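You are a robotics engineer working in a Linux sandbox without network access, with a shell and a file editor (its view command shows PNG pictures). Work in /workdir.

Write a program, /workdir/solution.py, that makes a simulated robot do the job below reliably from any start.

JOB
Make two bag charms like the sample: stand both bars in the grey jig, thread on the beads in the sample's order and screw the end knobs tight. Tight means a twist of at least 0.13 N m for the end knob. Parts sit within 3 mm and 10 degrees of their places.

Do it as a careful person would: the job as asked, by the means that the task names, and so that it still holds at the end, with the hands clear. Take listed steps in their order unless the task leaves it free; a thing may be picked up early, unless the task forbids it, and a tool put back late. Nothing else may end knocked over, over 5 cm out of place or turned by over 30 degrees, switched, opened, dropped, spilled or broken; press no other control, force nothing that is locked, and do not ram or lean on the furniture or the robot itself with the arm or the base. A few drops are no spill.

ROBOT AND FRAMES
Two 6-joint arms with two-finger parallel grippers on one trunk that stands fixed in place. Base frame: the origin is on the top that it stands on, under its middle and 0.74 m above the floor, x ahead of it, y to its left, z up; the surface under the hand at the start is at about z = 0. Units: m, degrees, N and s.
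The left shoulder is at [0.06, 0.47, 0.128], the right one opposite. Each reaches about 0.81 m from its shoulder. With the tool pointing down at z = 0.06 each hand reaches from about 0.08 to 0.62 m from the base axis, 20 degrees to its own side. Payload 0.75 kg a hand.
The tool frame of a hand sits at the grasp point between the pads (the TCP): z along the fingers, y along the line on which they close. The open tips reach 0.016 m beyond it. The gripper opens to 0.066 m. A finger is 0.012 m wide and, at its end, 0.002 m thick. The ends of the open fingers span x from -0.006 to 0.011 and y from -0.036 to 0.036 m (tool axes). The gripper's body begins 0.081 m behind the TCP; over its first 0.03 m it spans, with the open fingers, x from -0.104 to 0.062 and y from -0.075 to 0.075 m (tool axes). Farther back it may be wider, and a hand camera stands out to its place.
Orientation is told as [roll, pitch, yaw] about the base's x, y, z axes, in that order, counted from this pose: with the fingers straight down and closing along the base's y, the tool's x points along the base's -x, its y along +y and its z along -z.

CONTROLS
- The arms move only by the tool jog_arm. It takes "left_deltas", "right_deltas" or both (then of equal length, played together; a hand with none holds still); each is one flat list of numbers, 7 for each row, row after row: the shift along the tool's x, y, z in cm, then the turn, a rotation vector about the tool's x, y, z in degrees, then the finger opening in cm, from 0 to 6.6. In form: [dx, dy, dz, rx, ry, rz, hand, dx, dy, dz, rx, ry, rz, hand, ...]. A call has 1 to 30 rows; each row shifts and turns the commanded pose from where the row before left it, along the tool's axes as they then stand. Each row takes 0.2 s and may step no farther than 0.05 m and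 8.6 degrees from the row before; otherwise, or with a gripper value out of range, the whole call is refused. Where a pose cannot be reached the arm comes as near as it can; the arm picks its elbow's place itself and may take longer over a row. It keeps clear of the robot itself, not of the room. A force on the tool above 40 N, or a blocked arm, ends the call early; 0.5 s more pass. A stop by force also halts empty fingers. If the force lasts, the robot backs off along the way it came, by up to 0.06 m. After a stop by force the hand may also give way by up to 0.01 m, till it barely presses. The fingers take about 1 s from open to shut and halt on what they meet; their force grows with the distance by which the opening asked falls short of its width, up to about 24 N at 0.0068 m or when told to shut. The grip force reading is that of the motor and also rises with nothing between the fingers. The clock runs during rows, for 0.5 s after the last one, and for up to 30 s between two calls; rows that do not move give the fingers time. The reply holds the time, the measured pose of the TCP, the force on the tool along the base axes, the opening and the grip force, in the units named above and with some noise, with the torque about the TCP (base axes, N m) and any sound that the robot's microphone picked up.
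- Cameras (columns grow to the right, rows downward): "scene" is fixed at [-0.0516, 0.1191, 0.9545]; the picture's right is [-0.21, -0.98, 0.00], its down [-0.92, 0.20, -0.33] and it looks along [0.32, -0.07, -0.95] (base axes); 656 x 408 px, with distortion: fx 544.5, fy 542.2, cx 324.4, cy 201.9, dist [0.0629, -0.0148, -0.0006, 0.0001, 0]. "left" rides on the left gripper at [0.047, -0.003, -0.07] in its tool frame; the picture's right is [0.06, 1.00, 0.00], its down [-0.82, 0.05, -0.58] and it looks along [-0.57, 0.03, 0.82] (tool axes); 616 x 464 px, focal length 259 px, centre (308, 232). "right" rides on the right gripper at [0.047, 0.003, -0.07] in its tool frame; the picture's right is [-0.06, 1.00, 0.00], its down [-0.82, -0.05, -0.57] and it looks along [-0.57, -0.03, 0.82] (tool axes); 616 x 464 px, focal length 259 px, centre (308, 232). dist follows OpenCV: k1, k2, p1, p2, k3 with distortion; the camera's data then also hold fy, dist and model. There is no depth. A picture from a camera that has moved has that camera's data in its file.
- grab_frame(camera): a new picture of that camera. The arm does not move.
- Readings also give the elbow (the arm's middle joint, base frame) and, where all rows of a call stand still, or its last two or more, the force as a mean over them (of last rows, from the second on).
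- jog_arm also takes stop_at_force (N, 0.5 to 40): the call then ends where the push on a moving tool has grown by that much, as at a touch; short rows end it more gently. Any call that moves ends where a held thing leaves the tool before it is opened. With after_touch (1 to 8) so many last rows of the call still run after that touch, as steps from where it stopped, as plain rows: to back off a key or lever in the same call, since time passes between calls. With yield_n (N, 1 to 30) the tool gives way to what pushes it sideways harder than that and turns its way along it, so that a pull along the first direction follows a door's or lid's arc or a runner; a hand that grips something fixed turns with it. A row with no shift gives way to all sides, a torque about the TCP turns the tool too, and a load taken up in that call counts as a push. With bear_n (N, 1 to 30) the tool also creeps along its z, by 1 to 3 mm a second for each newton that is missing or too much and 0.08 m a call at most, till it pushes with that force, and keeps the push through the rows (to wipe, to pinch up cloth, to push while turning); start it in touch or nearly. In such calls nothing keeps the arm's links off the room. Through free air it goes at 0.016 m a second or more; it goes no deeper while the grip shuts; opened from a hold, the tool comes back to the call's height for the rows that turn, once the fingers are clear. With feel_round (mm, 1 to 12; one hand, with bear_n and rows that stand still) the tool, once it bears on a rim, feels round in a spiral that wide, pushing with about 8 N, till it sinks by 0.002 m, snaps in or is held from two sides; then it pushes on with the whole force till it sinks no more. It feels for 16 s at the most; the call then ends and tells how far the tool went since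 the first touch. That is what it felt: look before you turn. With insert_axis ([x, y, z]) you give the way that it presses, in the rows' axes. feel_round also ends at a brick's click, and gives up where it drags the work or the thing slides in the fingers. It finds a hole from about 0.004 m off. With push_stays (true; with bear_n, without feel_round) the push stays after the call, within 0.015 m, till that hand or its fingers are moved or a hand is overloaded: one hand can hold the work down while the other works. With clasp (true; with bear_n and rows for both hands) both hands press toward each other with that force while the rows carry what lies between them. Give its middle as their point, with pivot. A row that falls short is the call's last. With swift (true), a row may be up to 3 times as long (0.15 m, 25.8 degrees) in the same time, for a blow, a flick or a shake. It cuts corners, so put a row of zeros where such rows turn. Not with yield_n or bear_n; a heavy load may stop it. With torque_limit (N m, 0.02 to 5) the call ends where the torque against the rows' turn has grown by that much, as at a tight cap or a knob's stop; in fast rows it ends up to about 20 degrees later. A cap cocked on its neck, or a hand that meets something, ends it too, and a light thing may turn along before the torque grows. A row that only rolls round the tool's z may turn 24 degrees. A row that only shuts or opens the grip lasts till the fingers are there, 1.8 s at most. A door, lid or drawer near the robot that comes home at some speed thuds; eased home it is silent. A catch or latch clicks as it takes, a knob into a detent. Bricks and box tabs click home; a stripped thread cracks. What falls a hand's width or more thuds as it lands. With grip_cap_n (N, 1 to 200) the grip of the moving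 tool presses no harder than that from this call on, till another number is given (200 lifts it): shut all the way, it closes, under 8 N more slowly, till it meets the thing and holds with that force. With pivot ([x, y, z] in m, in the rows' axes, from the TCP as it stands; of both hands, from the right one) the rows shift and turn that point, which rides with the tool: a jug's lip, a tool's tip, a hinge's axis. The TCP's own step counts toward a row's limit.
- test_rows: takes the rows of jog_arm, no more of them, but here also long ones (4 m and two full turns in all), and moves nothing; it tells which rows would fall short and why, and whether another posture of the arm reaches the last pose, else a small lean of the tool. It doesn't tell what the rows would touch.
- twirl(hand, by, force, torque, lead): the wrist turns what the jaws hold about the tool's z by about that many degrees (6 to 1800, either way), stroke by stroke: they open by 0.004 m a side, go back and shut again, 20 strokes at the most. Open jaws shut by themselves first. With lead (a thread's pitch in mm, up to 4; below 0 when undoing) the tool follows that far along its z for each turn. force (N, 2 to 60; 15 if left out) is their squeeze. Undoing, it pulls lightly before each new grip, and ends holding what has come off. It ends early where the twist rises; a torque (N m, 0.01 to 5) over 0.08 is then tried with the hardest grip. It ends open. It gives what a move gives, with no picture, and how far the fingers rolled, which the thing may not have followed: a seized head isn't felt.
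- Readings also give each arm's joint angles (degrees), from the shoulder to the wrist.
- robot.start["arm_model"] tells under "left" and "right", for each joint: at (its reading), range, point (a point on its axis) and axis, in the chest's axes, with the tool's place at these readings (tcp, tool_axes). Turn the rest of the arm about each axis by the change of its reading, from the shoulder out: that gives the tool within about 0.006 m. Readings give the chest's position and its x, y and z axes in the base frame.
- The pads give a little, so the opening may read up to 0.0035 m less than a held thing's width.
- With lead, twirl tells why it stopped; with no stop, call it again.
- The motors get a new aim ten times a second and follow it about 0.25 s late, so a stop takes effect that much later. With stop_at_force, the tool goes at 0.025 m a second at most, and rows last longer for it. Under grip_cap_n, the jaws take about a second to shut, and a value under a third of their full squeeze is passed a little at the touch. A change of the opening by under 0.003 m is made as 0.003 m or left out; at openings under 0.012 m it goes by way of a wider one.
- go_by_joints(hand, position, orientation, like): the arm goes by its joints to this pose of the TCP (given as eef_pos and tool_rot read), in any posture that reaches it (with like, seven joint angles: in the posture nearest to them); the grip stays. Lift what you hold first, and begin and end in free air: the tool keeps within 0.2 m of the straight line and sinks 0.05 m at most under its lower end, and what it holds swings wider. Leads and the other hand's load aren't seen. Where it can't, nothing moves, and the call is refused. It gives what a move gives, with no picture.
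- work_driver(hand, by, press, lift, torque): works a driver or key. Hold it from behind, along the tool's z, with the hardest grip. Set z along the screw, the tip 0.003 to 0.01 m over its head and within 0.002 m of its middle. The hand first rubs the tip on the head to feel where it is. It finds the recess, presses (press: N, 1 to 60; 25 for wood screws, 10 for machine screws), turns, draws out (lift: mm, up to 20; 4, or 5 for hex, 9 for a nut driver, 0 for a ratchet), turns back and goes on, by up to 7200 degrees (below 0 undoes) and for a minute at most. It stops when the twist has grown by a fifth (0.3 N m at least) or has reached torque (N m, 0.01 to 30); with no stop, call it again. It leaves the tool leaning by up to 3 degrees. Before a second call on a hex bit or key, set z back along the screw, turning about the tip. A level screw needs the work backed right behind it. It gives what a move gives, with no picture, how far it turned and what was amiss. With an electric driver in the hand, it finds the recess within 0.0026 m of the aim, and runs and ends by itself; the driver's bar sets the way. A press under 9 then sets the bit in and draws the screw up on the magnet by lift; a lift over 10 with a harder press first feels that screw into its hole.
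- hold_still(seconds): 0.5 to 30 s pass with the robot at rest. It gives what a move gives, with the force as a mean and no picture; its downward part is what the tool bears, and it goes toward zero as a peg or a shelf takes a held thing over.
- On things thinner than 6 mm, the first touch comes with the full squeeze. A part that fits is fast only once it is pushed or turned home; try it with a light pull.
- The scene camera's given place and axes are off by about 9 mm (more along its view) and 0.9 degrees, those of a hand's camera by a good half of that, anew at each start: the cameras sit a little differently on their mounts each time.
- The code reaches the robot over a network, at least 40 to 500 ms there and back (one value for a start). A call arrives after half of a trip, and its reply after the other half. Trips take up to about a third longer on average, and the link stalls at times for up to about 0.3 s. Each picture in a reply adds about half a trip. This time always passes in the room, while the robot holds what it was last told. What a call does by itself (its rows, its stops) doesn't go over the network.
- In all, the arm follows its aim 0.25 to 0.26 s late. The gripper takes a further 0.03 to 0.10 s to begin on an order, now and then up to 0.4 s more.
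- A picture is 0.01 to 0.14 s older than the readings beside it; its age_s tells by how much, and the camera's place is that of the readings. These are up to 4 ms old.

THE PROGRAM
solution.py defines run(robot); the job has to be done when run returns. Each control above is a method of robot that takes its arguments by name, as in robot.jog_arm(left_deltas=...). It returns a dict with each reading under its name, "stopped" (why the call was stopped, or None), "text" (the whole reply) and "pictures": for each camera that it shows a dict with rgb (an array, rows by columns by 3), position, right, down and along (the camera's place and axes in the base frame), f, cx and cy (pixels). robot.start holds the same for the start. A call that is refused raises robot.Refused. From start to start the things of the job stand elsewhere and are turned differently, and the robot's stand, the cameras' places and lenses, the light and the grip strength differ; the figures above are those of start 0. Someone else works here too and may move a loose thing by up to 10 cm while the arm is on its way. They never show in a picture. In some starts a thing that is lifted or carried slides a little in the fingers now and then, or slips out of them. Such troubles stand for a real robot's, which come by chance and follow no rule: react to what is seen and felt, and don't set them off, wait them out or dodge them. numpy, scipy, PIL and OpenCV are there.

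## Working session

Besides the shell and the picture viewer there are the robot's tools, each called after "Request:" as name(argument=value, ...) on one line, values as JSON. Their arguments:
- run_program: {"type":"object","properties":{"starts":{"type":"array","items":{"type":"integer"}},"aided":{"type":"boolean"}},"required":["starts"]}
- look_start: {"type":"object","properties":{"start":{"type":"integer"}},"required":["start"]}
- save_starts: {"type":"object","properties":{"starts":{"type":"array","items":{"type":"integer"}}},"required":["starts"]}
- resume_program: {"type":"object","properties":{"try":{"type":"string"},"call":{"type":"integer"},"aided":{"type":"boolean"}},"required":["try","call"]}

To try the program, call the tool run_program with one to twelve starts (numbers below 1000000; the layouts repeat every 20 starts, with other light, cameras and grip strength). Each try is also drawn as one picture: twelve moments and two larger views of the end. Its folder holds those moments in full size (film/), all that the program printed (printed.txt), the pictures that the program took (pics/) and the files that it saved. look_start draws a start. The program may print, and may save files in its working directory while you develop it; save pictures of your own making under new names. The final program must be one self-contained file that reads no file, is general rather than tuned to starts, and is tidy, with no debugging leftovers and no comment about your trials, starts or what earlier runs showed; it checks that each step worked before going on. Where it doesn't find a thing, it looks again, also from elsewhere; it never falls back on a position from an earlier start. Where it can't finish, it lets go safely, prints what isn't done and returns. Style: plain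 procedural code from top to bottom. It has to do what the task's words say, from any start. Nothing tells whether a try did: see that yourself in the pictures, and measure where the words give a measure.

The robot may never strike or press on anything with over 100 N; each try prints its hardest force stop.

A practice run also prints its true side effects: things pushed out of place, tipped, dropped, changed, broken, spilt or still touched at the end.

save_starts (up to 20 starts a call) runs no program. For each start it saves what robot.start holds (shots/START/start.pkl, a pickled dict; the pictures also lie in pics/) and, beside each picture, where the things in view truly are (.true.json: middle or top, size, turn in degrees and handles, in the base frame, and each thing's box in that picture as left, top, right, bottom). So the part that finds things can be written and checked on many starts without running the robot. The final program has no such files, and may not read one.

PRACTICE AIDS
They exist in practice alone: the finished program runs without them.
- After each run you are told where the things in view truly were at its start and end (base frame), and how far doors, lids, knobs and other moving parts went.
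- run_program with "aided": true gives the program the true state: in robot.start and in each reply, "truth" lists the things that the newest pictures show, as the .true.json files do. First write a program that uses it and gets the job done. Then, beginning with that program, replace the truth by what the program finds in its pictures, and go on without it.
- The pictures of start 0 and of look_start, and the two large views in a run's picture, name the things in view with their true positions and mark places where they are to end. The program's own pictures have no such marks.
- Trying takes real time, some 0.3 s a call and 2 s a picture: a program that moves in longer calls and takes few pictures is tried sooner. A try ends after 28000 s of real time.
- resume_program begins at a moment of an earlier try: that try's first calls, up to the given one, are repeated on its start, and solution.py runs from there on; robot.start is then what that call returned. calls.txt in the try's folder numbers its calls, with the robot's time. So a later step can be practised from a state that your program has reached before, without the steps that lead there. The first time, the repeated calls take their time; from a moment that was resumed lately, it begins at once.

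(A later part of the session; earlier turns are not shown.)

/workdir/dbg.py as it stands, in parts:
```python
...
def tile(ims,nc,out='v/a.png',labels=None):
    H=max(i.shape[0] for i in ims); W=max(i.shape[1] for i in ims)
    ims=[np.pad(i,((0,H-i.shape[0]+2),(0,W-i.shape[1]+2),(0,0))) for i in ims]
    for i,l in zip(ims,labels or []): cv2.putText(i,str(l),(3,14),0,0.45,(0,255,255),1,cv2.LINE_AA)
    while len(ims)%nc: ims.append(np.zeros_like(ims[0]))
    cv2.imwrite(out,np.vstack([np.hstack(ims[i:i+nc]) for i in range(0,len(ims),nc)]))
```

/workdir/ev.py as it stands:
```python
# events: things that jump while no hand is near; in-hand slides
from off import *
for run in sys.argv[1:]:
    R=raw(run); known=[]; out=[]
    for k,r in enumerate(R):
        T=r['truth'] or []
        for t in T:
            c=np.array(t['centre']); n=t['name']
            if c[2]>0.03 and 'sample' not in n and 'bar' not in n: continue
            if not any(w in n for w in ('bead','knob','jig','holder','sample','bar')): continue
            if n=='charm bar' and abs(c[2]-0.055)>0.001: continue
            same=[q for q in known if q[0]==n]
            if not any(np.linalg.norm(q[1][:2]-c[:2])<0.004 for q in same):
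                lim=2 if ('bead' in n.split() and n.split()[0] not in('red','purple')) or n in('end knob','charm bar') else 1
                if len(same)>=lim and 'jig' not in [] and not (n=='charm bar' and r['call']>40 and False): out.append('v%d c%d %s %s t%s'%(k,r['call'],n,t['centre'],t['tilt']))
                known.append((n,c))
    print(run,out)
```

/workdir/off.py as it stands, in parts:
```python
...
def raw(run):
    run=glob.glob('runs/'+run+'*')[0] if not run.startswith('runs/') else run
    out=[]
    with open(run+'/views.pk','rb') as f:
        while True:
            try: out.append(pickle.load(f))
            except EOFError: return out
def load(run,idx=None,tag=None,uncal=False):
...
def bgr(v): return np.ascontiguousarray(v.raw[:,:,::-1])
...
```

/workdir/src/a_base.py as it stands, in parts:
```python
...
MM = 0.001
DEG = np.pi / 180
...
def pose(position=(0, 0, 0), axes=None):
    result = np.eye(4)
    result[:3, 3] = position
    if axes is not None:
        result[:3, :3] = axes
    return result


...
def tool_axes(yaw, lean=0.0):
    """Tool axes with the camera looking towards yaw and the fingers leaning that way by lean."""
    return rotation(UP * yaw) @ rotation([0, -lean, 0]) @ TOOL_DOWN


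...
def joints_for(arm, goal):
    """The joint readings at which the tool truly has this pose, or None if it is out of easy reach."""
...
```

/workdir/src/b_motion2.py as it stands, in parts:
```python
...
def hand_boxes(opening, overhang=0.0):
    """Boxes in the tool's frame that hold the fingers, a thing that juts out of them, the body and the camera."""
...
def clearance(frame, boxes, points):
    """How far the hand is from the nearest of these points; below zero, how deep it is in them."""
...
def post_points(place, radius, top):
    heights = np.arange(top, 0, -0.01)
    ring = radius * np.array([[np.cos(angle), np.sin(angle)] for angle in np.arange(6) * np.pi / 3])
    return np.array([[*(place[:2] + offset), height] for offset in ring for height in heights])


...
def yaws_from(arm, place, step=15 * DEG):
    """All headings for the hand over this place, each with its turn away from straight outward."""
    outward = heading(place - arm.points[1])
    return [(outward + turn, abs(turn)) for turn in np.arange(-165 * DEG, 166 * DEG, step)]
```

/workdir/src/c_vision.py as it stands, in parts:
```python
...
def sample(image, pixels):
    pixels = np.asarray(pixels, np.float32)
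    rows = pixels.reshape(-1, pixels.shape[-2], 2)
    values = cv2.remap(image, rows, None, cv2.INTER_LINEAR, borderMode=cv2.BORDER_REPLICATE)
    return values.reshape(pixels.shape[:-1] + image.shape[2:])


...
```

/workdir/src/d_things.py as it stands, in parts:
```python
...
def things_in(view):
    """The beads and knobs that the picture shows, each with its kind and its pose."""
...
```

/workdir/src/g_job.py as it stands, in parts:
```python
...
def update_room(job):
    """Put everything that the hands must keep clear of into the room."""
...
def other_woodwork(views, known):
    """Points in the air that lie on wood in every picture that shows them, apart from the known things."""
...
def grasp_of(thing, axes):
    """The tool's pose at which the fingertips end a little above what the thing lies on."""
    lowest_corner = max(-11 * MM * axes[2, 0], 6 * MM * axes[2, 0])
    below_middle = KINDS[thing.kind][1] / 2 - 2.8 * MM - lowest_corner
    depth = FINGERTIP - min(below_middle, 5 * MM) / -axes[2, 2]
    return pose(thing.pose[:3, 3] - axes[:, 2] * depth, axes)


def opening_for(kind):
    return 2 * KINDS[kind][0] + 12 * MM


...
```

```bash
cd /workdir && cat src/d_things.py dev/hooks.py off.py sub.py
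```

```text
# ---------------------------------------------------------------- the jig, the holder and the sample

def warm_mask(view):
    return view.warmth > 0.2 * (view.rgb[..., 0] + view.rgb[..., 2]) + 0.03


def block_guesses(view, mask, size):
    """A pose for each patch of the mask that is about as large as a block of this size.

    A block's frame lies in the middle of its top.
    """
    mask = cv2.morphologyEx(mask.astype(np.uint8), cv2.MORPH_OPEN, np.ones((5, 5), np.uint8))
    guesses = []
    for contour in cv2.findContours(mask, cv2.RETR_EXTERNAL, cv2.CHAIN_APPROX_NONE)[0]:
        points = on_level(view, contour[:, 0], 0.7 * size[2])[:, :2]
        middle, sides, angle = cv2.minAreaRect((points / MM).astype(np.float32))
        short, long = np.sort(sides) * MM / np.sort(size[:2])
        near = np.linalg.norm(np.array(middle) * MM - view.camera[:2, 3]) < 0.45
        if near and 0.6 < short < 2 and 0.7 < long < 1.6:
            guesses += [flat_pose(*np.array(middle) * MM, (angle + turn) * DEG, size[2]) for turn in (0, 90)]
    return guesses


def fit_jig(view, guess, spread, reaches, slots=SLOT_PLACES):
    def outline(eye):
        holes = [rectangle(eye, np.array([x, 0, 0]), SLOT_SIZE, 2.4 * MM, hole=True) for x in slots]
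        return joined([rectangle(eye, np.zeros(3), JIG_SIZE, 3.5 * MM)] + holes)
    return fit_outline(view, np.dstack([view.warmth, 0.2 * view.grey]), outline, guess, spread, reaches, 0.008, 0.5)


def find_jig(view, spread, slots=SLOT_PLACES):
    """Find the jig anywhere in the picture by its bluish tint."""
    tint = cv2.GaussianBlur(view.warmth / (view.grey + 0.05), (0, 0), 1.5)
    fits = [fit_jig(view, guess @ nudge([0, 0, 0, roll * spread[3], 0, 0]), spread, (14, 8, 5, 3, 2, 2), slots)
            for limit in (-0.035, -0.06)
            for guess in block_guesses(view, (tint < limit) & (view.grey > 0.25), JIG_SIZE)
            for roll in (0, -1.5, 1.5)]
    best = max(fits, key=lambda fit: fit.good.sum(), default=None)
    return best if best is not None and best.score > 0.7 and best.good.mean() > 0.55 else None


def fit_block(view, size, guess, spread, reaches):
    def outline(eye):
        return rectangle(eye, np.zeros(3), size, 3 * MM)
    return fit_outline(view, view.warmth, outline, guess, spread, reaches, 0.02, 0.5)


def wooden_blocks(view, size):
    """Fits of a block of this size to each patch of wood in the picture, the best first."""
    spread = np.array([10 * MM, 10 * MM, 1.5 * MM, 0.5 * DEG, 0.5 * DEG, 20 * DEG])
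    fits = [fit_block(view, size, guess, spread, (12, 8, 5, 3, 2))
            for guess in block_guesses(view, warm_mask(view), size)]
    return sorted((fit for fit in fits if fit.shown.mean() > 0.85), key=lambda fit: -fit.score)


def find_holder(view):
    fits = wooden_blocks(view, HOLDER_SIZE)
    return level(fits[0].pose, HOLDER_SIZE[2]) if fits and fits[0].score > 0.72 else None


def find_sample(view):
    """The frame of the sample's foot, with x towards its dark back plate."""
    for fit in wooden_blocks(view, SAMPLE_SIZE):
        for turn in (0, np.pi):
            frame = level(fit.pose, SAMPLE_SIZE[2]) @ flat_pose(0, 0, turn)
            face = [[PLATE_PLACE, y * MM, z * MM] for y in (-28, -20, 20, 28) for z in range(15, 110, 10)]
            pixels = project(view, apply(frame, face))
            dark = (sample(view.grey, pixels) < 0.55) & (np.abs(sample(view.warmth, pixels)) < 0.08)
            if fit.score > 0.5 and dark.mean() > 0.8:
                return frame
    return None


# ---------------------------------------------------------------- bars

def bar_shows(view, slot, lowest):
    """Whether the picture shows a bar upright in this slot, from this height up."""
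    heights = np.linspace(lowest, BAR_HEIGHT - 3 * MM, 12)
    side = unit(np.cross(slot[:3, 3] - view.camera[:3, 3], UP))
    pixels = project(view, apply(slot, np.outer(heights, UP))[:, None] + np.outer(np.arange(-2, 3) * 0.7 * MM, side))
    golden = looks_like(sample(view.rgb, pixels), "knob", 25).any(axis=1)
    return golden.mean() > 0.6


def goldness(view):
    red, green, blue = np.moveaxis(view.rgb, -1, 0)
    return np.clip((np.minimum(red, 1.3 * green) - blue) / (red + blue + 0.1) / 0.3, 0, 1)


def tip_outline(eye):
    """The outline of a bar's threaded end, whose frame lies at the very tip."""
    end = np.array([[SHAFT_RADIUS, -30 * MM], [SHAFT_RADIUS, -2 * MM], [0.9 * MM, 0]])
    points, outward = round_outline(eye, end, 24)
    cap = points[:, 2] > -3 * MM
    sides = np.outer(np.tile([-1, 1], 5), unit(np.cross(eye, UP)))
    flanks = sides * SHAFT_RADIUS - np.outer(np.repeat(np.arange(3, 8), 2) * MM, UP)
    return np.vstack([points[cap], flanks]), np.vstack([outward[cap], sides])


def tip_shift(view, tip):
    """How far the picture shows a bar's tip beside this point, or None if it shows none there."""
    points, outward = tip_outline(view.camera[:3, 3] - tip)
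    normals = 1.2 * edge_normals(view, pose(tip), points, outward)
    shifts = grid(np.eye(3)[0], 5 * MM, np.eye(3)[1], 5 * MM, 0.2 * MM)
    pixels = project(view, tip + points + shifts[:, None])
    image = goldness(view)
    scores = np.mean(sample(image, pixels - normals) - sample(image, pixels + normals), axis=1)
    say('  tip %.2f' % scores.max(), shifts[scores.argmax()] / MM)  # dev
    return shifts[scores.argmax()] if scores.max() > 0.45 else None


def held_bar_outline(eye):
    """What the camera sees of a bar in the fingers: its tab's near end, its collar's near side and its tip."""
    near = np.sign(eye[0]) * TAB_SIZE[0] / 2
    corners = np.array([[near, side * TAB_SIZE[1] / 2, z] for side, z in
                        ((-1, -2 * MM), (-1, -TAB_SIZE[2]), (1, -TAB_SIZE[2]), (1, -2 * MM))])
    tab = [straight_edge(eye, *ends, corners.mean(axis=0), size)
           for ends, size in zip(zip(corners, corners[1:]), (2.5 * MM, 0.6 * MM, 2.5 * MM))]
    points, outward = circle(eye, COLLAR_RADIUS, 0.0, 36)
    front = (points[:, 0] / near > 0.4) & (np.abs(points[:, 1]) > 2.5 * MM)
    tip = [[SHAFT_RADIUS, BAR_HEIGHT - 12 * MM], [SHAFT_RADIUS, BAR_HEIGHT - 1 * MM], [1.2 * MM, BAR_HEIGHT]]
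    top, top_outward = round_outline(eye, np.array(tip), 24)
    upper = top[:, 2] > BAR_HEIGHT - 2 * MM
    return joined(tab + [(points[front], outward[front]), (top[upper], top_outward[upper])])


# ---------------------------------------------------------------- beads and knobs

def hue_of(colours):
    red, green, blue = np.moveaxis(colours, -1, 0)
    return np.degrees(np.arctan2(np.sqrt(3) * (green - blue), 2 * red - green - blue))


def coloured(colours):
    return np.ptp(colours, axis=-1) > 0.25 * colours.max(axis=-1) + 0.04


def looks_like(colours, kind, tolerance=14):
    if kind == "white":
        return ~coloured(colours)
    return coloured(colours) & (np.abs(wrap((hue_of(colours) - KINDS[kind][3]) * DEG)) < tolerance * DEG)


def kind_of(colour):
    """The kind of coloured thing whose hue is nearest to that of this colour."""
    return min((kind for kind in KINDS if kind != "white"),
               key=lambda kind: abs(wrap((hue_of(colour) - KINDS[kind][3]) * DEG)))


def read_stack(view, foot, count):
    """The kinds of so many beads that lie on one another from this point up, and how sure the least sure is."""
    found, sure = [], 1.0
    for _ in range(count):
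        shares = {kind: side_share(view, foot, kind) for kind in BEADS}
        found.append(max(shares, key=shares.get))
        sure = min(sure, shares[found[-1]])
        foot = foot + UP * KINDS[found[-1]][1]
    return found, min(sure, 2 * side_share(view, foot + UP * 2 * MM, "knob"))


def side_share(view, foot, kind):
    """How much of the near side of a thing that stands on this point has the colour of its kind."""
    radius, height = KINDS[kind][:2]
    facing = unit((view.camera[:3, 3] - foot) * [1, 1, 0])
    points = [foot + rotation(UP * turn) @ facing * 0.95 * radius + UP * rise * height
              for turn in np.radians([-40, -20, 0, 20, 40]) for rise in (0.45, 0.6, 0.75)]
    colours = sample(view.rgb, project(view, points))
    return np.mean(looks_like(colours, kind) & (colours.mean(axis=1) > (0.45 if kind == "white" else 0)))


def round_patches(view, mask):
    """The roundish patches of a mask that are about as large as a bead or a knob."""
    found = []
    for contour in cv2.findContours(mask.astype(np.uint8), cv2.RETR_EXTERNAL, cv2.CHAIN_APPROX_NONE)[0]:
        hull = cv2.convexHull(contour)
        moments = cv2.moments(hull)
        if moments["m00"] < 25 or cv2.contourArea(contour) < 0.6 * moments["m00"]:
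            continue
        pixel = np.array([moments["m10"], moments["m01"]]) / moments["m00"]
        distance = np.linalg.norm(on_level(view, pixel, 10 * MM) - view.camera[:3, 3])
        radii = np.linalg.norm(sight_lines(view, hull[:, 0]) - sight_lines(view, pixel), axis=1) * distance
        whole = np.all(in_picture(view, hull[:, 0], 1)) and sample(view.free, hull[:, 0]).min() > 0
        if whole and distance < 0.5 and 5.5 * MM < radii.max() < 13.5 * MM and radii.min() > 0.45 * radii.max():
            inside = np.argwhere(cv2.fillConvexPoly(np.zeros(mask.shape, np.uint8), hull, 1))
            around = sample(view.rgb, pixel + (hull[:, 0] - pixel) * 1.6)
            found.append(SimpleNamespace(pixel=pixel, colours=view.rgb[inside[:, 0], inside[:, 1]],
                                         around=np.median(around, axis=0)))
    return found


def things_in(view):
    """The beads and knobs that the picture shows, each with its kind and its pose."""
    ground = cv2.resize(cv2.medianBlur(np.uint8(np.clip(view.grey[::4, ::4], 0, 1) * 255), 25), view.grey.shape[::-1])
    bright = (view.grey > ground / 255 * 1.6) & (view.grey > 0.45)
    found = []
    for patch in round_patches(view, coloured(view.rgb) | bright):
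        tinted = patch.colours[coloured(patch.colours)]
        kind = kind_of(np.median(tinted, axis=0)) if len(tinted) > 0.2 * len(patch.colours) else "white"
        on_tray = patch.around.mean() < 0.58
        if not coloured(patch.around) and (on_tray or kind != "white"):
            floor = TRAY_FLOOR if on_tray and kind != "knob" else 0.0
            found.append(SimpleNamespace(kind=kind, pose=pose(on_level(view, patch.pixel, floor + KINDS[kind][1] / 2))))
    return found


def profile_of(kind):
    """Radii and heights along the side of a round thing, whose frame lies in its middle."""
    radius, height, end, _ = KINDS[kind]
    if kind == "knob":
        return KNOB_PROFILE
    if height < 1.3 * radius:
        rounding = radius - end
        return np.array([[end, -height / 2], [radius, rounding - height / 2],
                         [radius, height / 2 - rounding], [end, height / 2]])
    shares = np.linspace(-1, 1, 15)
    return np.c_[np.sqrt(radius ** 2 - (radius ** 2 - end ** 2) * shares ** 2), shares * height / 2]


def outline_of(kind, bore=True):
    profile = profile_of(kind)

    def outline(eye):
        parts = [round_outline(eye, profile)]
        if bore and kind != "knob" and abs(unit(eye)[2]) > 0.55:
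            parts.append(circle(eye, BORE_RADIUS, np.sign(eye[2]) * (profile[-1, 1] - COUNTERSINK)))
        return joined(parts)
    return outline


def fit_round(view, kind, guess, shifts, spread, bore=True):
    """Fit a bead or a knob, starting from the best of these shifts; colour tells how much of it has its colour."""
    outline = outline_of(kind, bore)
    start, strength = best_shift(view, outline, guess, shifts)
    fit = fit_outline(view, view.rgb, outline, start, spread, (2.5, 2, 1.5), 0.012, 0.6, in_hand=True)
    middle = project(view, fit.pose[:3, 3])
    inner = middle + (fit.pixels[:40] - middle) * np.array([0.55, 0.8])[:, None, None]
    fit.colour = looks_like(sample(view.rgb, inner), kind).mean()
    fit.strength = strength
    return fit


def grid(first, first_reach, second, second_reach, step=0.6 * MM):
    """Shifts along two directions."""
    return np.array([first * a + second * b for a in np.arange(-first_reach, first_reach + step / 2, step)
                     for b in np.arange(-second_reach, second_reach + step / 2, step)])


# ================================================================ development hooks
import pickle, time, traceback, inspect
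np.set_printoptions(suppress=True, precision=2, linewidth=220)
DEV = SimpleNamespace(views=[], calls=0, t=0.0, truth={}, log=[], start=None)
class Proxy:
    def __init__(s, robot): s.r = robot; s.start = robot.start; s.Refused = robot.Refused; DEV.aided = 'truth' in robot.start
    def __getattr__(s, name):
        def call(**kw):
            reply = getattr(s.r, name)(**kw); DEV.calls += 1
            DEV.t = reply.get('time_s', DEV.t); DEV.reply = reply
            if reply.get('stopped'): print('   [call %d stopped: %s]' % (DEV.calls, reply['stopped'][:150]))
            if odd(reply): print('   [call %d %s]' % (DEV.calls, odd(reply)))
            return reply
        return call
def arm_state(arm): return {k: (list(v) if k == 'whites' else v) for k, v in vars(arm).items() if k not in ('robot', 'room')}
_make_view = make_view
def make_view(arm, picture):
    view = _make_view(arm, picture)
    tag = '/'.join(f.function for f in reversed(inspect.stack(0)[2:6]) if f.function not in ('run', 'dev_run', '<module>', 'job_run', 'look'))
    p = {k: picture[k] for k in ('position', 'right', 'down', 'along', 'f', 'cx', 'cy')}
    p['png'] = cv2.imencode('.jpg' if False else '.png', np.asarray(picture['rgb']), [cv2.IMWRITE_PNG_COMPRESSION, 1])[1]
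    view.index = len(DEV.views); DEV.views.append(1)
    with open('views.pk', 'ab') as f: pickle.dump(dict(picture=p, arm=arm_state(arm), tag=tag, call=DEV.calls, t=DEV.t, truth=DEV.reply.get('truth'), job=job_state()), f)
    return view
def say(*a): print('[%d %.0fs v%d]' % (DEV.calls, DEV.t, len(DEV.views) - 1), *a)
def show_cal(arm):
    m = difference(arm.told_mount, arm.mount); b = difference(np.eye(4), arm.base)
    say(arm.name, 'dq', arm.offsets / DEG, 'cam', m[:3] / MM, m[3:] / DEG, 'base', b[:3] / MM, b[3:] / DEG)
def truth(robot, name): return [t for t in robot.start['truth'] if t['name'] == name]
def rep(arm, goal, tag):
    t = tool_pose(arm); d = goal[:3,:3].T @ miss_of(arm, goal); m = miss_of(arm, goal); y = goal[:3, 1]; x = np.cross(y, UP)
    say(tag, 'miss out/side/up', np.array([m @ x, m @ y, m[2]]) / MM, 'rot', (difference(goal, t)[3:] / DEG).round(1), 'Fz', arm.force[2], 'w %.1f' % (arm.width / MM))
def extra(reply):
    return ' | '.join(l for l in reply['text'].split('\n') if not l.startswith(('left_', 'right_', 'chest', 'time_s')))
def true_things(kind):
    return [t for t in DEV.reply.get('truth') or [] if t['name'].split()[-1] != 'jig' and 'holder' not in t['name'] and kind in t['name'].split()]
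def truth_of(view, thing):
    T = true_things(thing.kind)
    if not T: return ''
    t = min(T, key=lambda t: np.linalg.norm(np.array(t['centre']) - thing.pose[:3, 3]))
    return 'true %s tilt %s' % ([round(c * 1000) for c in t['centre']], t['tilt'])
def truth_in_hand(view, kind):
    T = true_things(kind)
    if not T: return ''
    t = min(T, key=lambda t: np.linalg.norm(np.array(t['centre']) - view.tool[:3, 3]))
    return 'true-tool %s tilt %s' % (np.round((np.array(t['centre']) - view.tool[:3, 3]) * 1000), t['tilt'])
def show_loose(job): return ' '.join('%s(%.0f,%.0f,%.0f)' % (t.kind, *t.pose[:3, 3] / MM) for t in job.loose)
def job_state():
    j = getattr(DEV, 'job', None)
    return None if j is None else {k: v for k, v in vars(j).items() if k not in ('left', 'right', 'room', 'fixed')}
def restore(robot, run, index):
    with open('/workdir/runs/' + run + '/views.pk', 'rb') as f: R = [pickle.load(f) for _ in range(index + 1)]
    job = SimpleNamespace(room={}, **R[-1]['job'])
    if not hasattr(job, 'fixed'): job.fixed = post_points(np.zeros(3), 0.03, 0.5)
    for name in ('left', 'right'):
        state = [r['arm'] for r in R if r['arm']['name'] == name]
        arm = SimpleNamespace(robot=robot, room=job.room, **state[-1]) if state else None
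        if arm: take_readings(arm, robot.start); arm.holding = getattr(arm, 'holding', None)
        setattr(job, name, arm)
    DEV.job = job; update_room(job)
    return job

def odd(r): return ' '.join(l for l in r['text'].split('\n') if l.startswith('heard'))
def knob_truth(arm):
    if not DEV.aided: return ''
    T = arm.robot.r.grab_frame(camera='right').get('truth') or []; DEV.calls += 1
    return ' '.join('z%d y%d t%s' % (round(t['centre'][2] * 1000), t['yaw'], t['tilt']) for t in T if 'knob' in t['name'] and np.linalg.norm(t['centre'] - tool_pose(arm)[:3, 3]) < 0.04)
def dev_drop(arm):
    if not DEV.aided: return
    T = arm.robot.r.grab_frame(camera='scene').get('truth') or []; DEV.calls += 1
    say('  lying:', [(t['name'], t['centre'], t['tilt']) for t in T if t['tilt'] > 10])
import pickle,glob,time,sys,json
exec(''.join(l for f in sorted(glob.glob('src/[a-y]_*.py')) for l in open(f) if not l.rstrip().endswith('# dev')))
exec(open('dbg.py').read())
np.set_printoptions(suppress=True,precision=2,linewidth=200)
def raw(run):
    run=glob.glob('runs/'+run+'*')[0] if not run.startswith('runs/') else run
    out=[]
    with open(run+'/views.pk','rb') as f:
        while True:
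            try: out.append(pickle.load(f))
            except EOFError: return out
def load(run,idx=None,tag=None,uncal=False):
    R=raw(run); last={r['arm']['name']:r['arm'] for r in R}; V={}
    for k,r in enumerate(R):
        if idx is not None and k not in idx: continue
        if tag is not None and tag not in r['tag']: continue
        a=dict(r['arm']); 
        if not a['offsets'].any() and not uncal:
            for key in('offsets','mount','base'): a[key]=last[a['name']][key]
        a['whites']=list(a['whites'][:-1] if len(a['whites'])<12 else a['whites'])
        arm=SimpleNamespace(**a,room={}); p=dict(r['picture']); p['rgb']=cv2.imdecode(p['png'],1)
        v=make_view(arm,p); v.tag=r['tag']; v.index=k; v.call=r['call']; v.truth=r['truth']; v.raw=p['rgb']; v.t=r['t']; v.job=SimpleNamespace(**r['job']) if r.get('job') else None; V[k]=v
    return V
def bgr(v): return np.ascontiguousarray(v.raw[:,:,::-1])
def shown(v): return np.clip(v.rgb*190,0,255).astype(np.uint8)[:,:,::-1].copy()
def crop(v,c,half,scale,im=None,pts=(),col=(0,255,0)):
    im=bgr(v) if im is None else im; hx,hy=(half,half) if np.isscalar(half) else half
    x0,y0=int(np.clip(c[0]-hx,0,616-2*hx)),int(np.clip(c[1]-hy,0,464-2*hy))
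    o=cv2.resize(im[y0:y0+2*hy,x0:x0+2*hx],None,fx=scale,fy=scale,interpolation=cv2.INTER_CUBIC)
    if o.ndim==2: o=cv2.cvtColor(o,cv2.COLOR_GRAY2BGR)
    for k,p in enumerate(pts): cv2.circle(o,tuple(np.round(((np.array(p)-[x0,y0]+0.5)*scale-0.5)*16).astype(int)),16,col if isinstance(col,tuple) else col[k],-1,cv2.LINE_AA,4)
    return o
if __name__=='__main__':
    run=sys.argv[1]
    if len(sys.argv)==2:
        for k,r in enumerate(raw(run)): print(k,r['call'],r['arm']['name'],r['tag'])
    else:
        nc=int(sys.argv[2]); sc=float(sys.argv[3]); idx=[]
        for a in sys.argv[4:]: idx+=list(range(int(a.split('-')[0]),int(a.split('-')[-1])+1))
        V=load(run,idx); tile([cv2.resize(bgr(V[k]),None,fx=sc,fy=sc,interpolation=cv2.INTER_AREA) for k in idx if k in V],nc,labels=['%d c%d %s'%(k,V[k].call,V[k].tag[-30:]) for k in idx if k in V])
def tri(obs):
    A=np.zeros((3,3));b=np.zeros(3)
    for v,p in obs:
        d=sight_lines(v,np.array(p,float)); M=np.eye(3)-np.outer(d,d); A+=M; b+=M@v.camera[:3,3]
    return np.linalg.solve(A,b)
def sub(f,a,b):
    s=open(f).read(); assert s.count(a)==1,(f,a,s.count(a)); open(f,'w').write(s.replace(a,b))
```

```bash
cd /workdir && ls runs | tail -8; tail -25 runs/032_start4/printed.txt | cut -c1-260; echo; grep -n "wood\|(.*,.*,.*) .*(.*,.*,.*)" runs/032_start4/printed.txt | cut -c1-600 | head; python off.py 032_start4 | tail -22; cat dbg.py
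```

```text
030_start3
031_start3
032_start1
032_start2
032_start4
032_start5
032_start6
032_start7
[277 307s v76]   chose cost 0.00 room 16 {'yaw': -80, 'lean': 0}
[277 307s v76]   chose cost 0.15 room 12 {'yaw': -50, 'lean': 0}
[279 310s v77]    white fit 0.88 c1.00 s0.91 [ 1.07 -2.11 -0.12] true [231, 114, 9] tilt 0
[281 311s v78]    white fit 0.98 c1.00 s0.87 [ 0.35 -0.12 -0.24] true [231, 114, 9] tilt 0
[283 312s v78]  grasp miss out/side/up [ 0.29 -1.06 -0.39] rot [ 0.1 -0.2  0. ] Fz 4.8 w 26.4
[284 312s v79]    white fit 0.96 c1.00 s0.86 [-0.22  0.08 -0.07] true [231, 114, 9] tilt 0
[287 315s v80]   held 0.77 c1.00 s0.67 w 15.4 [ 0.34  0.   13.79] [ 0.16 -1.01  0.76 -0.71] true-tool [  2.  -0. -12.] tilt 0
[287 315s v80]   chose cost 0.00 room 17 {'yaw': -80, 'lean': 0}
[291 319s v81]   jig 0.90 n79 [ 0.43 -0.06 -0.4   0.03 -0.05 -0.02]
[291 319s v81]   held 0.77 c1.00 s0.74 w 15.4 [ 0.18 -1.01 13.04] [ 0.38  0.03 -0.87  0.12] true-tool [  4.  -2. -14.] tilt 0
[291 319s v81]   tip 0.81 [0.2 0.4 0. ]
[291 319s v81]   bar shows True
[291 319s v81]   AIM [0.00108, -0.00211, 0.03632] yaw -80
[296 323s v81]  over miss out/side/up [ 0.46  0.2  -0.32] rot [-0.  -0.2  0.1] Fz 3.1 w 15.4
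[297 324s v81]  on -1 miss out/side/up [ 0.56 -0.35  3.07] rot [-0.  -0.1  0. ] Fz 2.5 w 15.4
[298 325s v81]  on 2 miss out/side/up [-0.39 -0.57  0.65] rot [-0.  -0.   0.1] Fz 4.3 w 15.4
[299 326s v81]  on 5 miss out/side/up [-0.7  -0.1  -1.76] rot [ 0.1 -0.  -0.1] Fz 3.1 w 15.4
[300 326s v81]  on 8 miss out/side/up [1.05 0.98 3.32] rot [-0.1 -0.4 -0.1] Fz -3.5 w 15.4
[301 327s v81]  on 13 miss out/side/up [-1.58 -0.03 -2.37] rot [ 0.1  0.1 -0. ] Fz 2.2 w 15.4
[302 328s v81]  on 20 miss out/side/up [-1.73  0.19  3.52] rot [-0.   0.2 -0. ] Fz 0.0 w 15.4
[305 331s v82]   jig 0.98 n89 [-0.26  0.02  0.36  0.01  0.    0.04]
[305 331s v82] THREADED white 1.00
[305 331s v82]   chose cost 0.00 room 17 {'yaw': -80, 'lean': 0}
Not finished: a pink part cannot be picked up
[331 350s v95] end [(np.True_, 5, False), (np.True_, 2, False)]

2:[31 50s v14] wood 288 knob(320,-113,8) knob(183,-261,8) blue(272,116,11) white(272,74,9) white(229,116,9) red(228,158,12) teal(230,201,11) yellow(184,201,9) pink(183,157,12) blue(183,114,11) teal(274,159,11) purple(275,203,11) knob(181,74,8)
33:[115 163s v39] knob(319,-111,8) white(275,70,9) pink(228,71,12) blue(275,113,11) yellow(182,71,9) white(229,114,9) teal(276,156,11) blue(183,114,11) red(229,157,12) purple(276,200,11) pink(183,157,12) teal(230,200,11) knob(181,-261,8) knob(184,201,8)
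74 259 left persist/thread_bead/fetch/pick_up
75 263 left make_charms/persist/thread_bead/set_on_bar
76 277 left make_charms/persist/thread_bead
77 279 left persist/thread_bead/fetch/pick_up
78 281 left persist/thread_bead/fetch/pick_up
79 284 left persist/thread_bead/fetch/pick_up
80 287 left persist/thread_bead/fetch/pick_up
81 291 left make_charms/persist/thread_bead/set_on_bar
82 305 left make_charms/persist/thread_bead
83 307 left thread_bead/fetch/search/look_from_above
84 309 left thread_bead/fetch/search/look_from_above
85 311 left thread_bead/fetch/search/look_from_above
86 313 left thread_bead/fetch/search/look_from_above
87 315 left thread_bead/fetch/search/look_from_above
88 317 left thread_bead/fetch/search/look_from_above
89 319 left thread_bead/fetch/search/look_from_above
90 321 left thread_bead/fetch/search/look_from_above
91 323 left thread_bead/fetch/search/look_from_above
92 325 left thread_bead/fetch/search/look_from_above
93 327 left thread_bead/fetch/search/look_from_above
94 329 left thread_bead/fetch/search/look_from_above
95 331 left thread_bead/fetch/search/look_from_above
def draw_fit(view,fit,scale=3,pad=25,extra=()):
    P=np.vstack([fit.pixels]); lo=np.maximum(P.min(0)-pad,0).astype(int); hi=np.minimum(P.max(0)+pad,[615,463]).astype(int)
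    im=np.clip(view.rgb*190,0,255).astype(np.uint8)[lo[1]:hi[1],lo[0]:hi[0],::-1]
    if scale is None: scale=480/max(im.shape[:2])
    im=cv2.resize(im,None,fx=scale,fy=scale,interpolation=cv2.INTER_CUBIC)
    for p,g,s in zip(fit.pixels,fit.good,fit.shown):
        c=(0,255,0) if g else (0,0,255) if s else (255,0,0)
        cv2.circle(im,tuple(np.round(((p-lo+0.5)*scale-0.5)*16).astype(int)),16,c,-1,cv2.LINE_AA,4)
    for p in extra: cv2.circle(im,tuple(np.round(((p-lo+0.5)*scale-0.5)*16).astype(int)),24,(255,0,255),-1,cv2.LINE_AA,4)
    return im
def tile(ims,nc,out='v/a.png',labels=None):
    H=max(i.shape[0] for i in ims); W=max(i.shape[1] for i in ims)
    ims=[np.pad(i,((0,H-i.shape[0]+2),(0,W-i.shape[1]+2),(0,0))) for i in ims]
    for i,l in zip(ims,labels or []): cv2.putText(i,str(l),(3,14),0,0.45,(0,255,255),1,cv2.LINE_AA)
    while len(ims)%nc: ims.append(np.zeros_like(ims[0]))
    cv2.imwrite(out,np.vstack([np.hstack(ims[i:i+nc]) for i in range(0,len(ims),nc)]))
```

```bash
cd /workdir && cat > t41.py <<'E'
exec(open('off.py').read())
R=raw('032_start4')
for k in (39,82,83,84,85):
    j=R[k]['job']; print(k,[(t.kind,(t.pose[:3,3]/MM).round().tolist()) for t in j['loose']])
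print([ (t['name'],t['centre']) for t in R[84]['truth']])
V=load('032_start4',[39,82,83,84])
tile([bgr(v) for v in V.values()],2,labels=list(V))
E
python t41.py; python ev.py 032_start4; tail -30 runs/032_start4/calls.txt | cut -c1-200 | head -5
```

```text
032_start4 ['v35 c95 bar holder [0.345, -0.224, 0.011] t0']
302 328.1 s jog_arm
303 329.6 s jog_arm
304 330.6 s jog_arm
305 330.7 s grab_frame
306 333.7 s jog_armTraceback (most recent call last):
  File "/workdir/t41.py", line 1, in <module>
    exec(open('off.py').read())
    ~~~~^^^^^^^^^^^^^^^^^^^^^^^
  File "<string>", line 34, in <module>
IndexError: list index out of range
```

```bash
cd /workdir && head -3 t40.py; sed -i "s/^exec(open('off.py').read())/from off import */" t41.py; python t41.py
```

```text
from off import *
import re,os
for run in sys.argv[1:]:
39 [('blue', [182.0, 114.0, 11.0]), ('knob', [181.0, -261.0, 8.0]), ('purple', [276.0, 200.0, 11.0]), ('teal', [275.0, 157.0, 11.0]), ('blue', [274.0, 113.0, 11.0]), ('teal', [230.0, 201.0, 11.0]), ('red', [229.0, 157.0, 12.0]), ('white', [229.0, 115.0, 9.0]), ('knob', [184.0, 201.0, 8.0]), ('pink', [183.0, 157.0, 12.0]), ('white', [276.0, 71.0, 9.0]), ('pink', [229.0, 70.0, 12.0]), ('yellow', [184.0, 71.0, 9.0])]
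82 [('knob', [317.0, -108.0, 8.0]), ('blue', [181.0, 117.0, 11.0]), ('red', [227.0, 159.0, 12.0]), ('knob', [181.0, -261.0, 8.0]), ('knob', [184.0, 201.0, 8.0])]
83 [('knob', [317.0, -108.0, 8.0]), ('blue', [181.0, 117.0, 11.0]), ('red', [227.0, 159.0, 12.0]), ('knob', [181.0, -261.0, 8.0]), ('knob', [184.0, 201.0, 8.0])]
84 [('purple', [275.0, 201.0, 11.0]), ('blue', [182.0, 116.0, 11.0]), ('red', [229.0, 159.0, 12.0]), ('yellow', [183.0, 202.0, 9.0]), ('knob', [317.0, -108.0, 8.0]), ('knob', [181.0, -261.0, 8.0])]
85 [('purple', [275.0, 200.0, 11.0]), ('blue', [182.0, 116.0, 11.0]), ('yellow', [183.0, 202.0, 9.0]), ('red', [229.0, 159.0, 12.0]), ('knob', [317.0, -108.0, 8.0]), ('knob', [181.0, -261.0, 8.0])]
[('beading jig', [0.187, -0.056, 0.012]), ('charm bar', [0.158, -0.037, 0.057]), ('teal bead', [0.217, -0.076, 0.04]), ('white bead', [0.217, -0.076, 0.052]), ('pink bead', [0.216, -0.075, 0.065]), ('yellow bead', [0.216, -0.076, 0.078]), ('blue bead', [0.185, 0.114, 0.011]), ('charm bar', [0.216, -0.076, 0.057]), ('teal bead', [0.157, -0.037, 0.04]), ('white bead', [0.158, -0.037, 0.052]), ('pink bead', [0.231, 0.071, 0.012]), ('yellow bead', [0.185, 0.2, 0.009]), ('blue bead', [0.216, -0.075, 0.089]), ('end knob', [0.325, -0.111, 0.008]), ('end knob', [0.189, -0.261, 0.008]), ('purple bead', [0.277, 0.201, 0.011])]
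```

View /workdir/v/a.png

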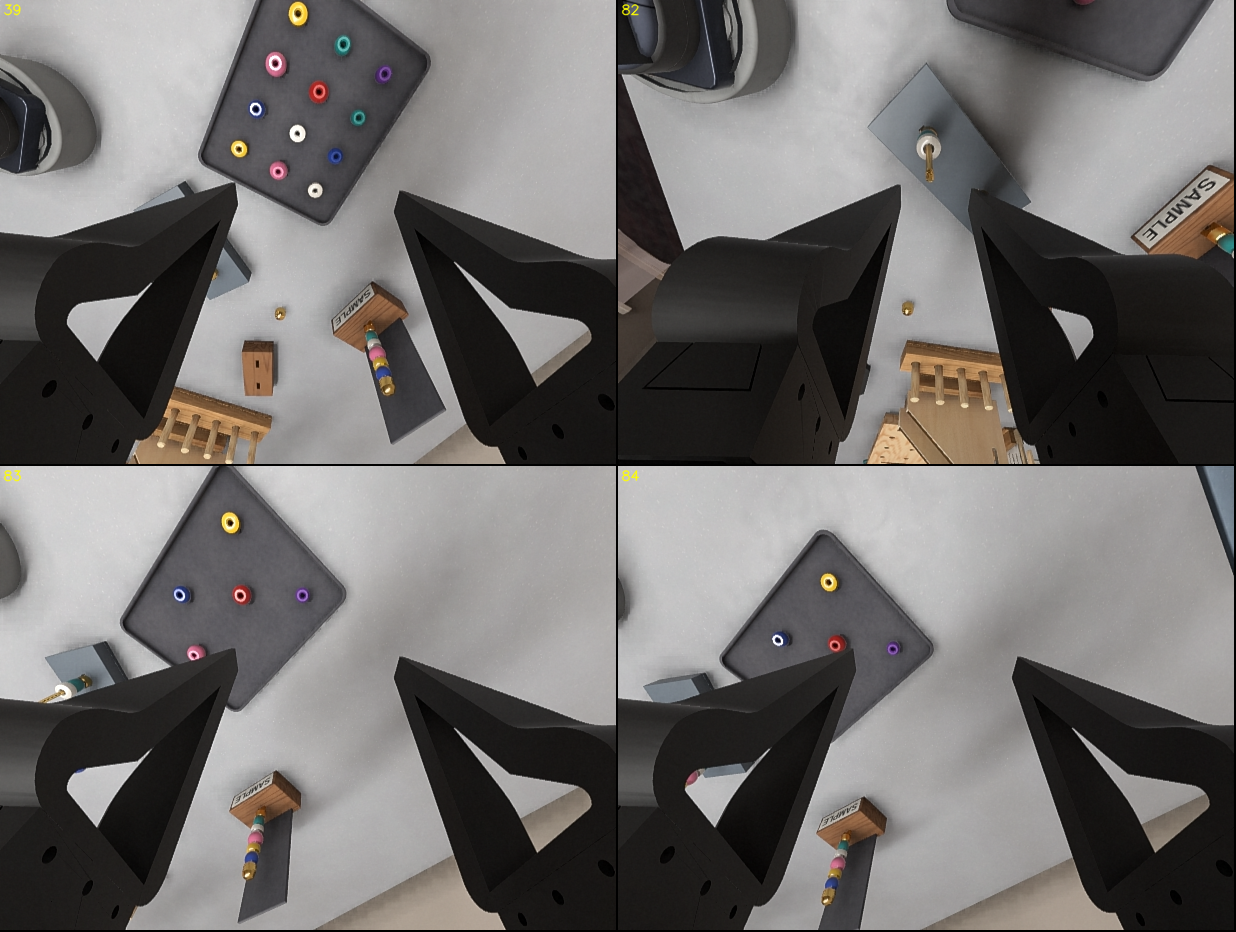

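```bash
cd /workdir && cat > t41.py <<'E'
from off import *
R=raw('032_start4')
prev=None
for k in range(39,96):
    j=R[k]['job']; s=[(t.kind,(t.pose[:3,3]/MM).round().tolist()) for t in j['loose'] if t.kind=='pink']
    if s!=prev: print(k,R[k]['tag'],s)
    prev=s
V=load('032_start4',range(83,96))
for v in V.values(): print(v.index,[(t.kind,(t.pose[:3,3]/MM).round().tolist()) for t in things_in(v)])
tile([cv2.resize(bgr(V[k]),None,fx=.6,fy=.6,interpolation=cv2.INTER_AREA) for k in range(85,91)],3,labels=list(range(85,91)))
E
python t41.py
```

```text
39 make_charms/look_from_above [('pink', [183.0, 157.0, 12.0]), ('pink', [229.0, 70.0, 12.0])]
40 persist/thread_bead/fetch/pick_up [('pink', [228.0, 71.0, 12.0]), ('pink', [183.0, 157.0, 12.0])]
52 thread_bead/fetch/search/look_from_above [('pink', [183.0, 157.0, 12.0])]
54 persist/thread_bead/fetch/pick_up [('pink', [183.0, 158.0, 12.0])]
55 persist/thread_bead/fetch/pick_up [('pink', [182.0, 157.0, 12.0])]
56 persist/thread_bead/fetch/pick_up []
83 [('teal', [449.0, -96.0, 11.0]), ('purple', [275.0, 201.0, 11.0]), ('blue', [182.0, 116.0, 11.0]), ('red', [229.0, 159.0, 12.0]), ('yellow', [183.0, 202.0, 9.0])]
84 [('purple', [275.0, 200.0, 11.0]), ('blue', [182.0, 116.0, 11.0]), ('yellow', [183.0, 202.0, 9.0])]
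85 [('blue', [510.0, -139.0, 11.0]), ('teal', [454.0, -83.0, 11.0]), ('knob', [320.0, -112.0, 8.0]), ('pink', [228.0, 70.0, 12.0]), ('blue', [183.0, 114.0, 11.0]), ('red', [229.0, 157.0, 12.0]), ('purple', [275.0, 200.0, 11.0])]
86 [('knob', [319.0, -111.0, 8.0]), ('pink', [228.0, 71.0, 12.0]), ('blue', [182.0, 115.0, 11.0]), ('red', [228.0, 157.0, 12.0]), ('purple', [275.0, 200.0, 11.0])]
87 [('blue', [504.0, -134.0, 11.0]), ('teal', [451.0, -81.0, 11.0]), ('knob', [319.0, -110.0, 8.0]), ('pink', [227.0, 72.0, 12.0]), ('blue', [182.0, 115.0, 11.0]), ('red', [228.0, 158.0, 12.0]), ('purple', [275.0, 201.0, 11.0])]
88 [('knob', [320.0, -111.0, 8.0]), ('pink', [228.0, 71.0, 12.0]), ('blue', [182.0, 114.0, 11.0]), ('red', [229.0, 157.0, 12.0]), ('purple', [275.0, 200.0, 11.0])]
89 [('blue', [505.0, -135.0, 11.0]), ('teal', [451.0, -81.0, 11.0]), ('knob', [320.0, -110.0, 8.0]), ('pink', [228.0, 72.0, 12.0]), ('blue', [182.0, 115.0, 11.0]), ('red', [228.0, 158.0, 12.0]), ('purple', [275.0, 201.0, 11.0])]
90 [('knob', [320.0, -112.0, 8.0]), ('pink', [228.0, 71.0, 12.0]), ('blue', [182.0, 114.0, 11.0]), ('red', [229.0, 157.0, 12.0]), ('purple', [275.0, 200.0, 11.0])]
91 [('blue', [504.0, -136.0, 11.0]), ('teal', [451.0, -81.0, 11.0]), ('knob', [320.0, -110.0, 8.0]), ('pink', [228.0, 72.0, 12.0]), ('blue', [182.0, 115.0, 11.0]), ('red', [229.0, 157.0, 12.0]), ('purple', [275.0, 200.0, 11.0])]
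92 [('knob', [319.0, -112.0, 8.0]), ('pink', [228.0, 71.0, 12.0]), ('white', [-53.0, -39.0, 9.0]), ('blue', [182.0, 114.0, 11.0]), ('red', [229.0, 157.0, 12.0]), ('purple', [275.0, 200.0, 11.0])]
93 [('blue', [505.0, -134.0, 11.0]), ('teal', [451.0, -81.0, 11.0]), ('knob', [320.0, -110.0, 8.0]), ('pink', [228.0, 72.0, 12.0]), ('blue', [182.0, 115.0, 11.0]), ('red', [228.0, 158.0, 12.0]), ('purple', [275.0, 200.0, 11.0])]
94 [('knob', [320.0, -112.0, 8.0]), ('pink', [228.0, 71.0, 12.0]), ('blue', [182.0, 114.0, 11.0]), ('red', [229.0, 157.0, 12.0]), ('purple', [275.0, 200.0, 11.0])]
95 [('teal', [452.0, -80.0, 11.0]), ('knob', [320.0, -110.0, 8.0]), ('pink', [228.0, 72.0, 12.0]), ('blue', [182.0, 115.0, 11.0]), ('red', [229.0, 158.0, 12.0]), ('purple', [275.0, 200.0, 11.0])]
```

```bash
cd /workdir && cat > t42.py <<'E'
from off import *
V=load('032_start4',range(0,16))
R=raw('032_start4')
print([(k,v.tag[-30:]) for k,v in V.items()])
j=SimpleNamespace(room={},**R[86]['job'])
wood=other_woodwork([V[k] for k in range(1,15)],[j.holder[:3,3],j.sample[:3,3]])
j.fixed=np.vstack([wood, post_points(np.zeros(3), 0.03, 0.5), post_points(np.zeros(3), 0.055, 0.08)])
print(len(wood),wood.min(0),wood.max(0))
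update_room(j)
arm=SimpleNamespace(**R[86]['arm'],room=j.room)
thing=SimpleNamespace(kind='pink',pose=pose([.228,.071,.012]))
boxes=hand_boxes(opening_for('pink'))
for yaw,off in yaws_from(arm,thing.pose[:3,3]):
    g=grasp_of(thing,tool_axes(yaw,0))
    print(round(yaw/DEG),joints_for(arm,g) is not None,{str(k)[:12]:round(clearance(g,boxes,p)/MM) for k,p in j.room.items() if clearance(g,boxes,p)<0.015})
print([(t.kind,(t.pose[:3,3]/MM).round().tolist()) for t in j.loose])
E
python t42.py
```

```text
[(0, 'librate/search/look_from_above'), (1, 'make_charms/survey/calibrate'), (2, 'make_charms/survey/calibrate'), (3, 'make_charms/survey/calibrate'), (4, 'make_charms/survey/calibrate'), (5, 'make_charms/survey/calibrate'), (6, 'make_charms/survey/calibrate'), (7, 'make_charms/survey/calibrate'), (8, 'make_charms/survey/calibrate'), (9, 'make_charms/survey/calibrate'), (10, 'make_charms/survey/calibrate'), (11, '/survey/search/look_from_above'), (12, '/survey/search/look_from_above'), (13, '_charms/survey/look_from_above'), (14, '_charms/survey/look_from_above'), (15, 'make_charms/read_sample')]
284 [ 0.18 -0.52  0.03] [0.42 0.06 0.11]
-232 True {'fixed': -1}
-217 True {'fixed': -1}
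-202 True {'fixed': -1}
-187 True {'fixed': -1}
-172 True {'fixed': -1, "('charm', 1)": 13}
-157 True {'fixed': -1, "('charm', 1)": -1}
-142 True {'fixed': -1, "('charm', 1)": 13}
-127 True {'fixed': -1, "('charm', 0)": 14}
-112 True {'fixed': -1, "('charm', 1)": 15}
-97 True {'fixed': -1, "('charm', 1)": 4}
-82 True {'fixed': -1, "('charm', 1)": 5}
-67 True {'fixed': -1}
-52 True {'fixed': -1}
-37 True {'fixed': -1}
-22 True {'fixed': -1}
-7 True {'fixed': -1}
8 True {'fixed': -1}
23 True {'fixed': -1}
38 True {'fixed': -1}
53 True {'fixed': -1}
68 True {'fixed': -1}
83 True {'fixed': -1}
98 True {'fixed': -1}
[('knob', [320.0, -112.0, 8.0]), ('blue', [183.0, 114.0, 11.0]), ('red', [229.0, 157.0, 12.0]), ('purple', [275.0, 200.0, 11.0]), ('yellow', [183.0, 202.0, 9.0]), ('knob', [181.0, -261.0, 8.0])]
```

```bash
cd /workdir && ls runs/032_start6; grep -h "stroke 1[0-9]\|stroke 9\|FINAL\|EXTRA\|stopped\|DROPPED" runs/032_start{6,7,1}/printed.txt | cut -c1-220; for r in runs/*; do [ -f $r/views.pk ] && echo -n "$(basename $r) "; done
```

```text
calls.txt
film
film.png
pics
printed.txt
solution.py
views.pk
   [call 503 stopped: stopped in row 15 (right hand): the torque grew by the amount asked; the commanded pose is now the measured one]
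[504 649s v110]    stroke 9 turned 2174 Tz -0.04 z104 y-117 t0 
   [call 511 stopped: stopped in row 15 (right hand): the torque grew by the amount asked; the commanded pose is now the measured one]
[512 662s v110]    FINAL rolled 54 Tz 0.02 z104 y-136 t2 
[517 666s v110]    EXTRA lag 1.4 Tz 0.16 mean 0.120 z104 y-138 t3 
   [call 639 stopped: stopped in row 15 (right hand): the torque grew by the amount asked; the commanded pose is now the measured one]
[640 836s v118]    stroke 9 turned 2186 Tz -0.01 z104 y58 t1 
[648 850s v118]    FINAL rolled 59 Tz 0.15 z104 y51 t0 
[653 854s v118]    EXTRA lag -0.1 Tz 0.16 mean 0.115 z104 y49 t0 
[509 594s v112]    stroke 9 turned 2195 Tz 0.16 z104 y121 t1 
   [call 519 stopped: stopped in row 8 (right hand): the torque grew by the amount asked; the commanded pose is now the measured one]
[520 608s v112]    FINAL rolled 27 Tz 0.06 z104 y108 t2 
[525 612s v112]    EXTRA lag 0.6 Tz 0.16 mean 0.122 z104 y105 t2 
[701 816s v123]    stroke 9 turned 2196 Tz 0.19 z104 y-26 t1 
   [call 711 stopped: stopped in row 10 (right hand): the held thing left the tool; the commanded pose is now the measured one]
[711 830s v123] DROPPED at [177.07  50.63 116.42] 13 ['persist', 'screw_knob', 'roll', 'send_rows', 'control'] right joints allow a turn about the tool's z of: [160.0, -180.0] | stopped in row 10 (right hand): the held t
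   [call 516 stopped: stopped in row 15 (right hand): the torque grew by the amount asked; the commanded pose is now the measured one]
[517 741s v112]    stroke 9 turned 2190 Tz -0.03 z104 y121 t0 
   [call 524 stopped: stopped in row 10 (right hand): the held thing left the tool; the commanded pose is now the measured one]
[524 754s v112] DROPPED at [347.14 -51.45 115.65] 13 ['persist', 'screw_knob', 'roll', 'send_rows', 'control'] right joints allow a turn about the tool's z of: [170.0, -180.0] | stopped in row 10 (right hand): the held t
009_start0 009_start12 009_start18 009_start5 010_start0 010_start3 011_start0 011_start3 012_start0 013_start0 015_start0 015_start3 021_start3 027_start3 032_start1 032_start2 032_start4 032_start5 032_start6 032_start7 
```

```bash
cd /workdir && grep -l twirl runs/*/solution.py runs/*/calls.txt dev/* 2>/dev/null; grep -h "stroke [0-8] " runs/032_start{6,7,1}/printed.txt | awk '{print $9}' | tr '\n' ' '; ls runs | tr '\n' ' '
```

```text
runs/011_start0/solution.py
runs/011_start3/solution.py
runs/012_start0/solution.py
runs/013_start0/solution.py
runs/014_start0/solution.py
runs/019_start3/solution.py
runs/013_start0/calls.txt
runs/019_start3/calls.txt
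0.04 0.03 0.07 0.08 0.07 0.04 0.0 0.07 0.04 0.03 0.0 0.04 0.03 0.05 0.01 0.05 0.02 0.01 0.04 0.03 0.05 0.01 -0.02 0.04 0.0 0.06 0.08 0.02 0.03 0.04 0.03 0.02 0.06 0.03 0.02 0.06 0.03 0.01 0.01 0.05 0.01 0.03 0.0 0.06 0.06 002_start1 003_start0 004_start0 005_start0 006_start17 006_start6 007_start17 008_start17 009_start0 009_start12 009_start18 009_start5 010_start0 010_start3 011_start0 011_start3 012_start0 013_start0 014_start0 015_start0 015_start3 016_start3 017_start3 018_start3 019_start3 020_start3 021_start3 022_start3 023_start3 024_start3 025_start0 026_start0 027_start3 028_start3 029_start3 030_start3 031_start3 032_start1 032_start2 032_start4 032_start5 032_start6 032_start7 
```

```bash
cd /workdir && grep -n -i "twirl\|twist\|rolled" runs/013_start0/printed.txt runs/019_start3/printed.txt | cut -c1-420 | head -20; grep -n twirl runs/019_start3/solution.py | cut -c1-250
```

```text
runs/013_start0/printed.txt:187:[369 498s v122] TWIRL fingers rolled: 232.0 | strokes: 6 | stopped: the arm has no room for the strokes
runs/013_start0/printed.txt:203:[395 551s v130] TWIRL fingers rolled: 150.0 | strokes: 2 | stopped: the grip shut on nothing
runs/019_start3/printed.txt:2:twirl t 587.0 z 0.1172 roll 110.0 Tz 0.02 w 0.0648  [268, -59, 104] y96.0 t0 fingers rolled: 200.0 | strokes: 3
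runs/019_start3/printed.txt:3:twirl t 611.0 z 0.1174 roll 61.8 Tz -0.01 w 0.023 the twist at the wrist rose to the torque asked for [267, -59, 104] y88.0 t0 fingers rolled: 56.0 | strokes: 2 | stopped: the twist at the wrist rose to the torque asked for
runs/019_start3/printed.txt:4:twirl t 625.5 z 0.118 roll 74.9 Tz 0.02 w 0.024 it turns too hard, or the strokes slip, at about 0.09 N m [268, -59, 104] y90.0 t0 fingers rolled: 41.0 | strokes: 2 | stopped: it turns too hard, or the strokes slip, at about 0.09 N m
1538:        r = show('twirl', robot.twirl(hand='right', by=200, torque=0.16, lead=0.7), True)
```

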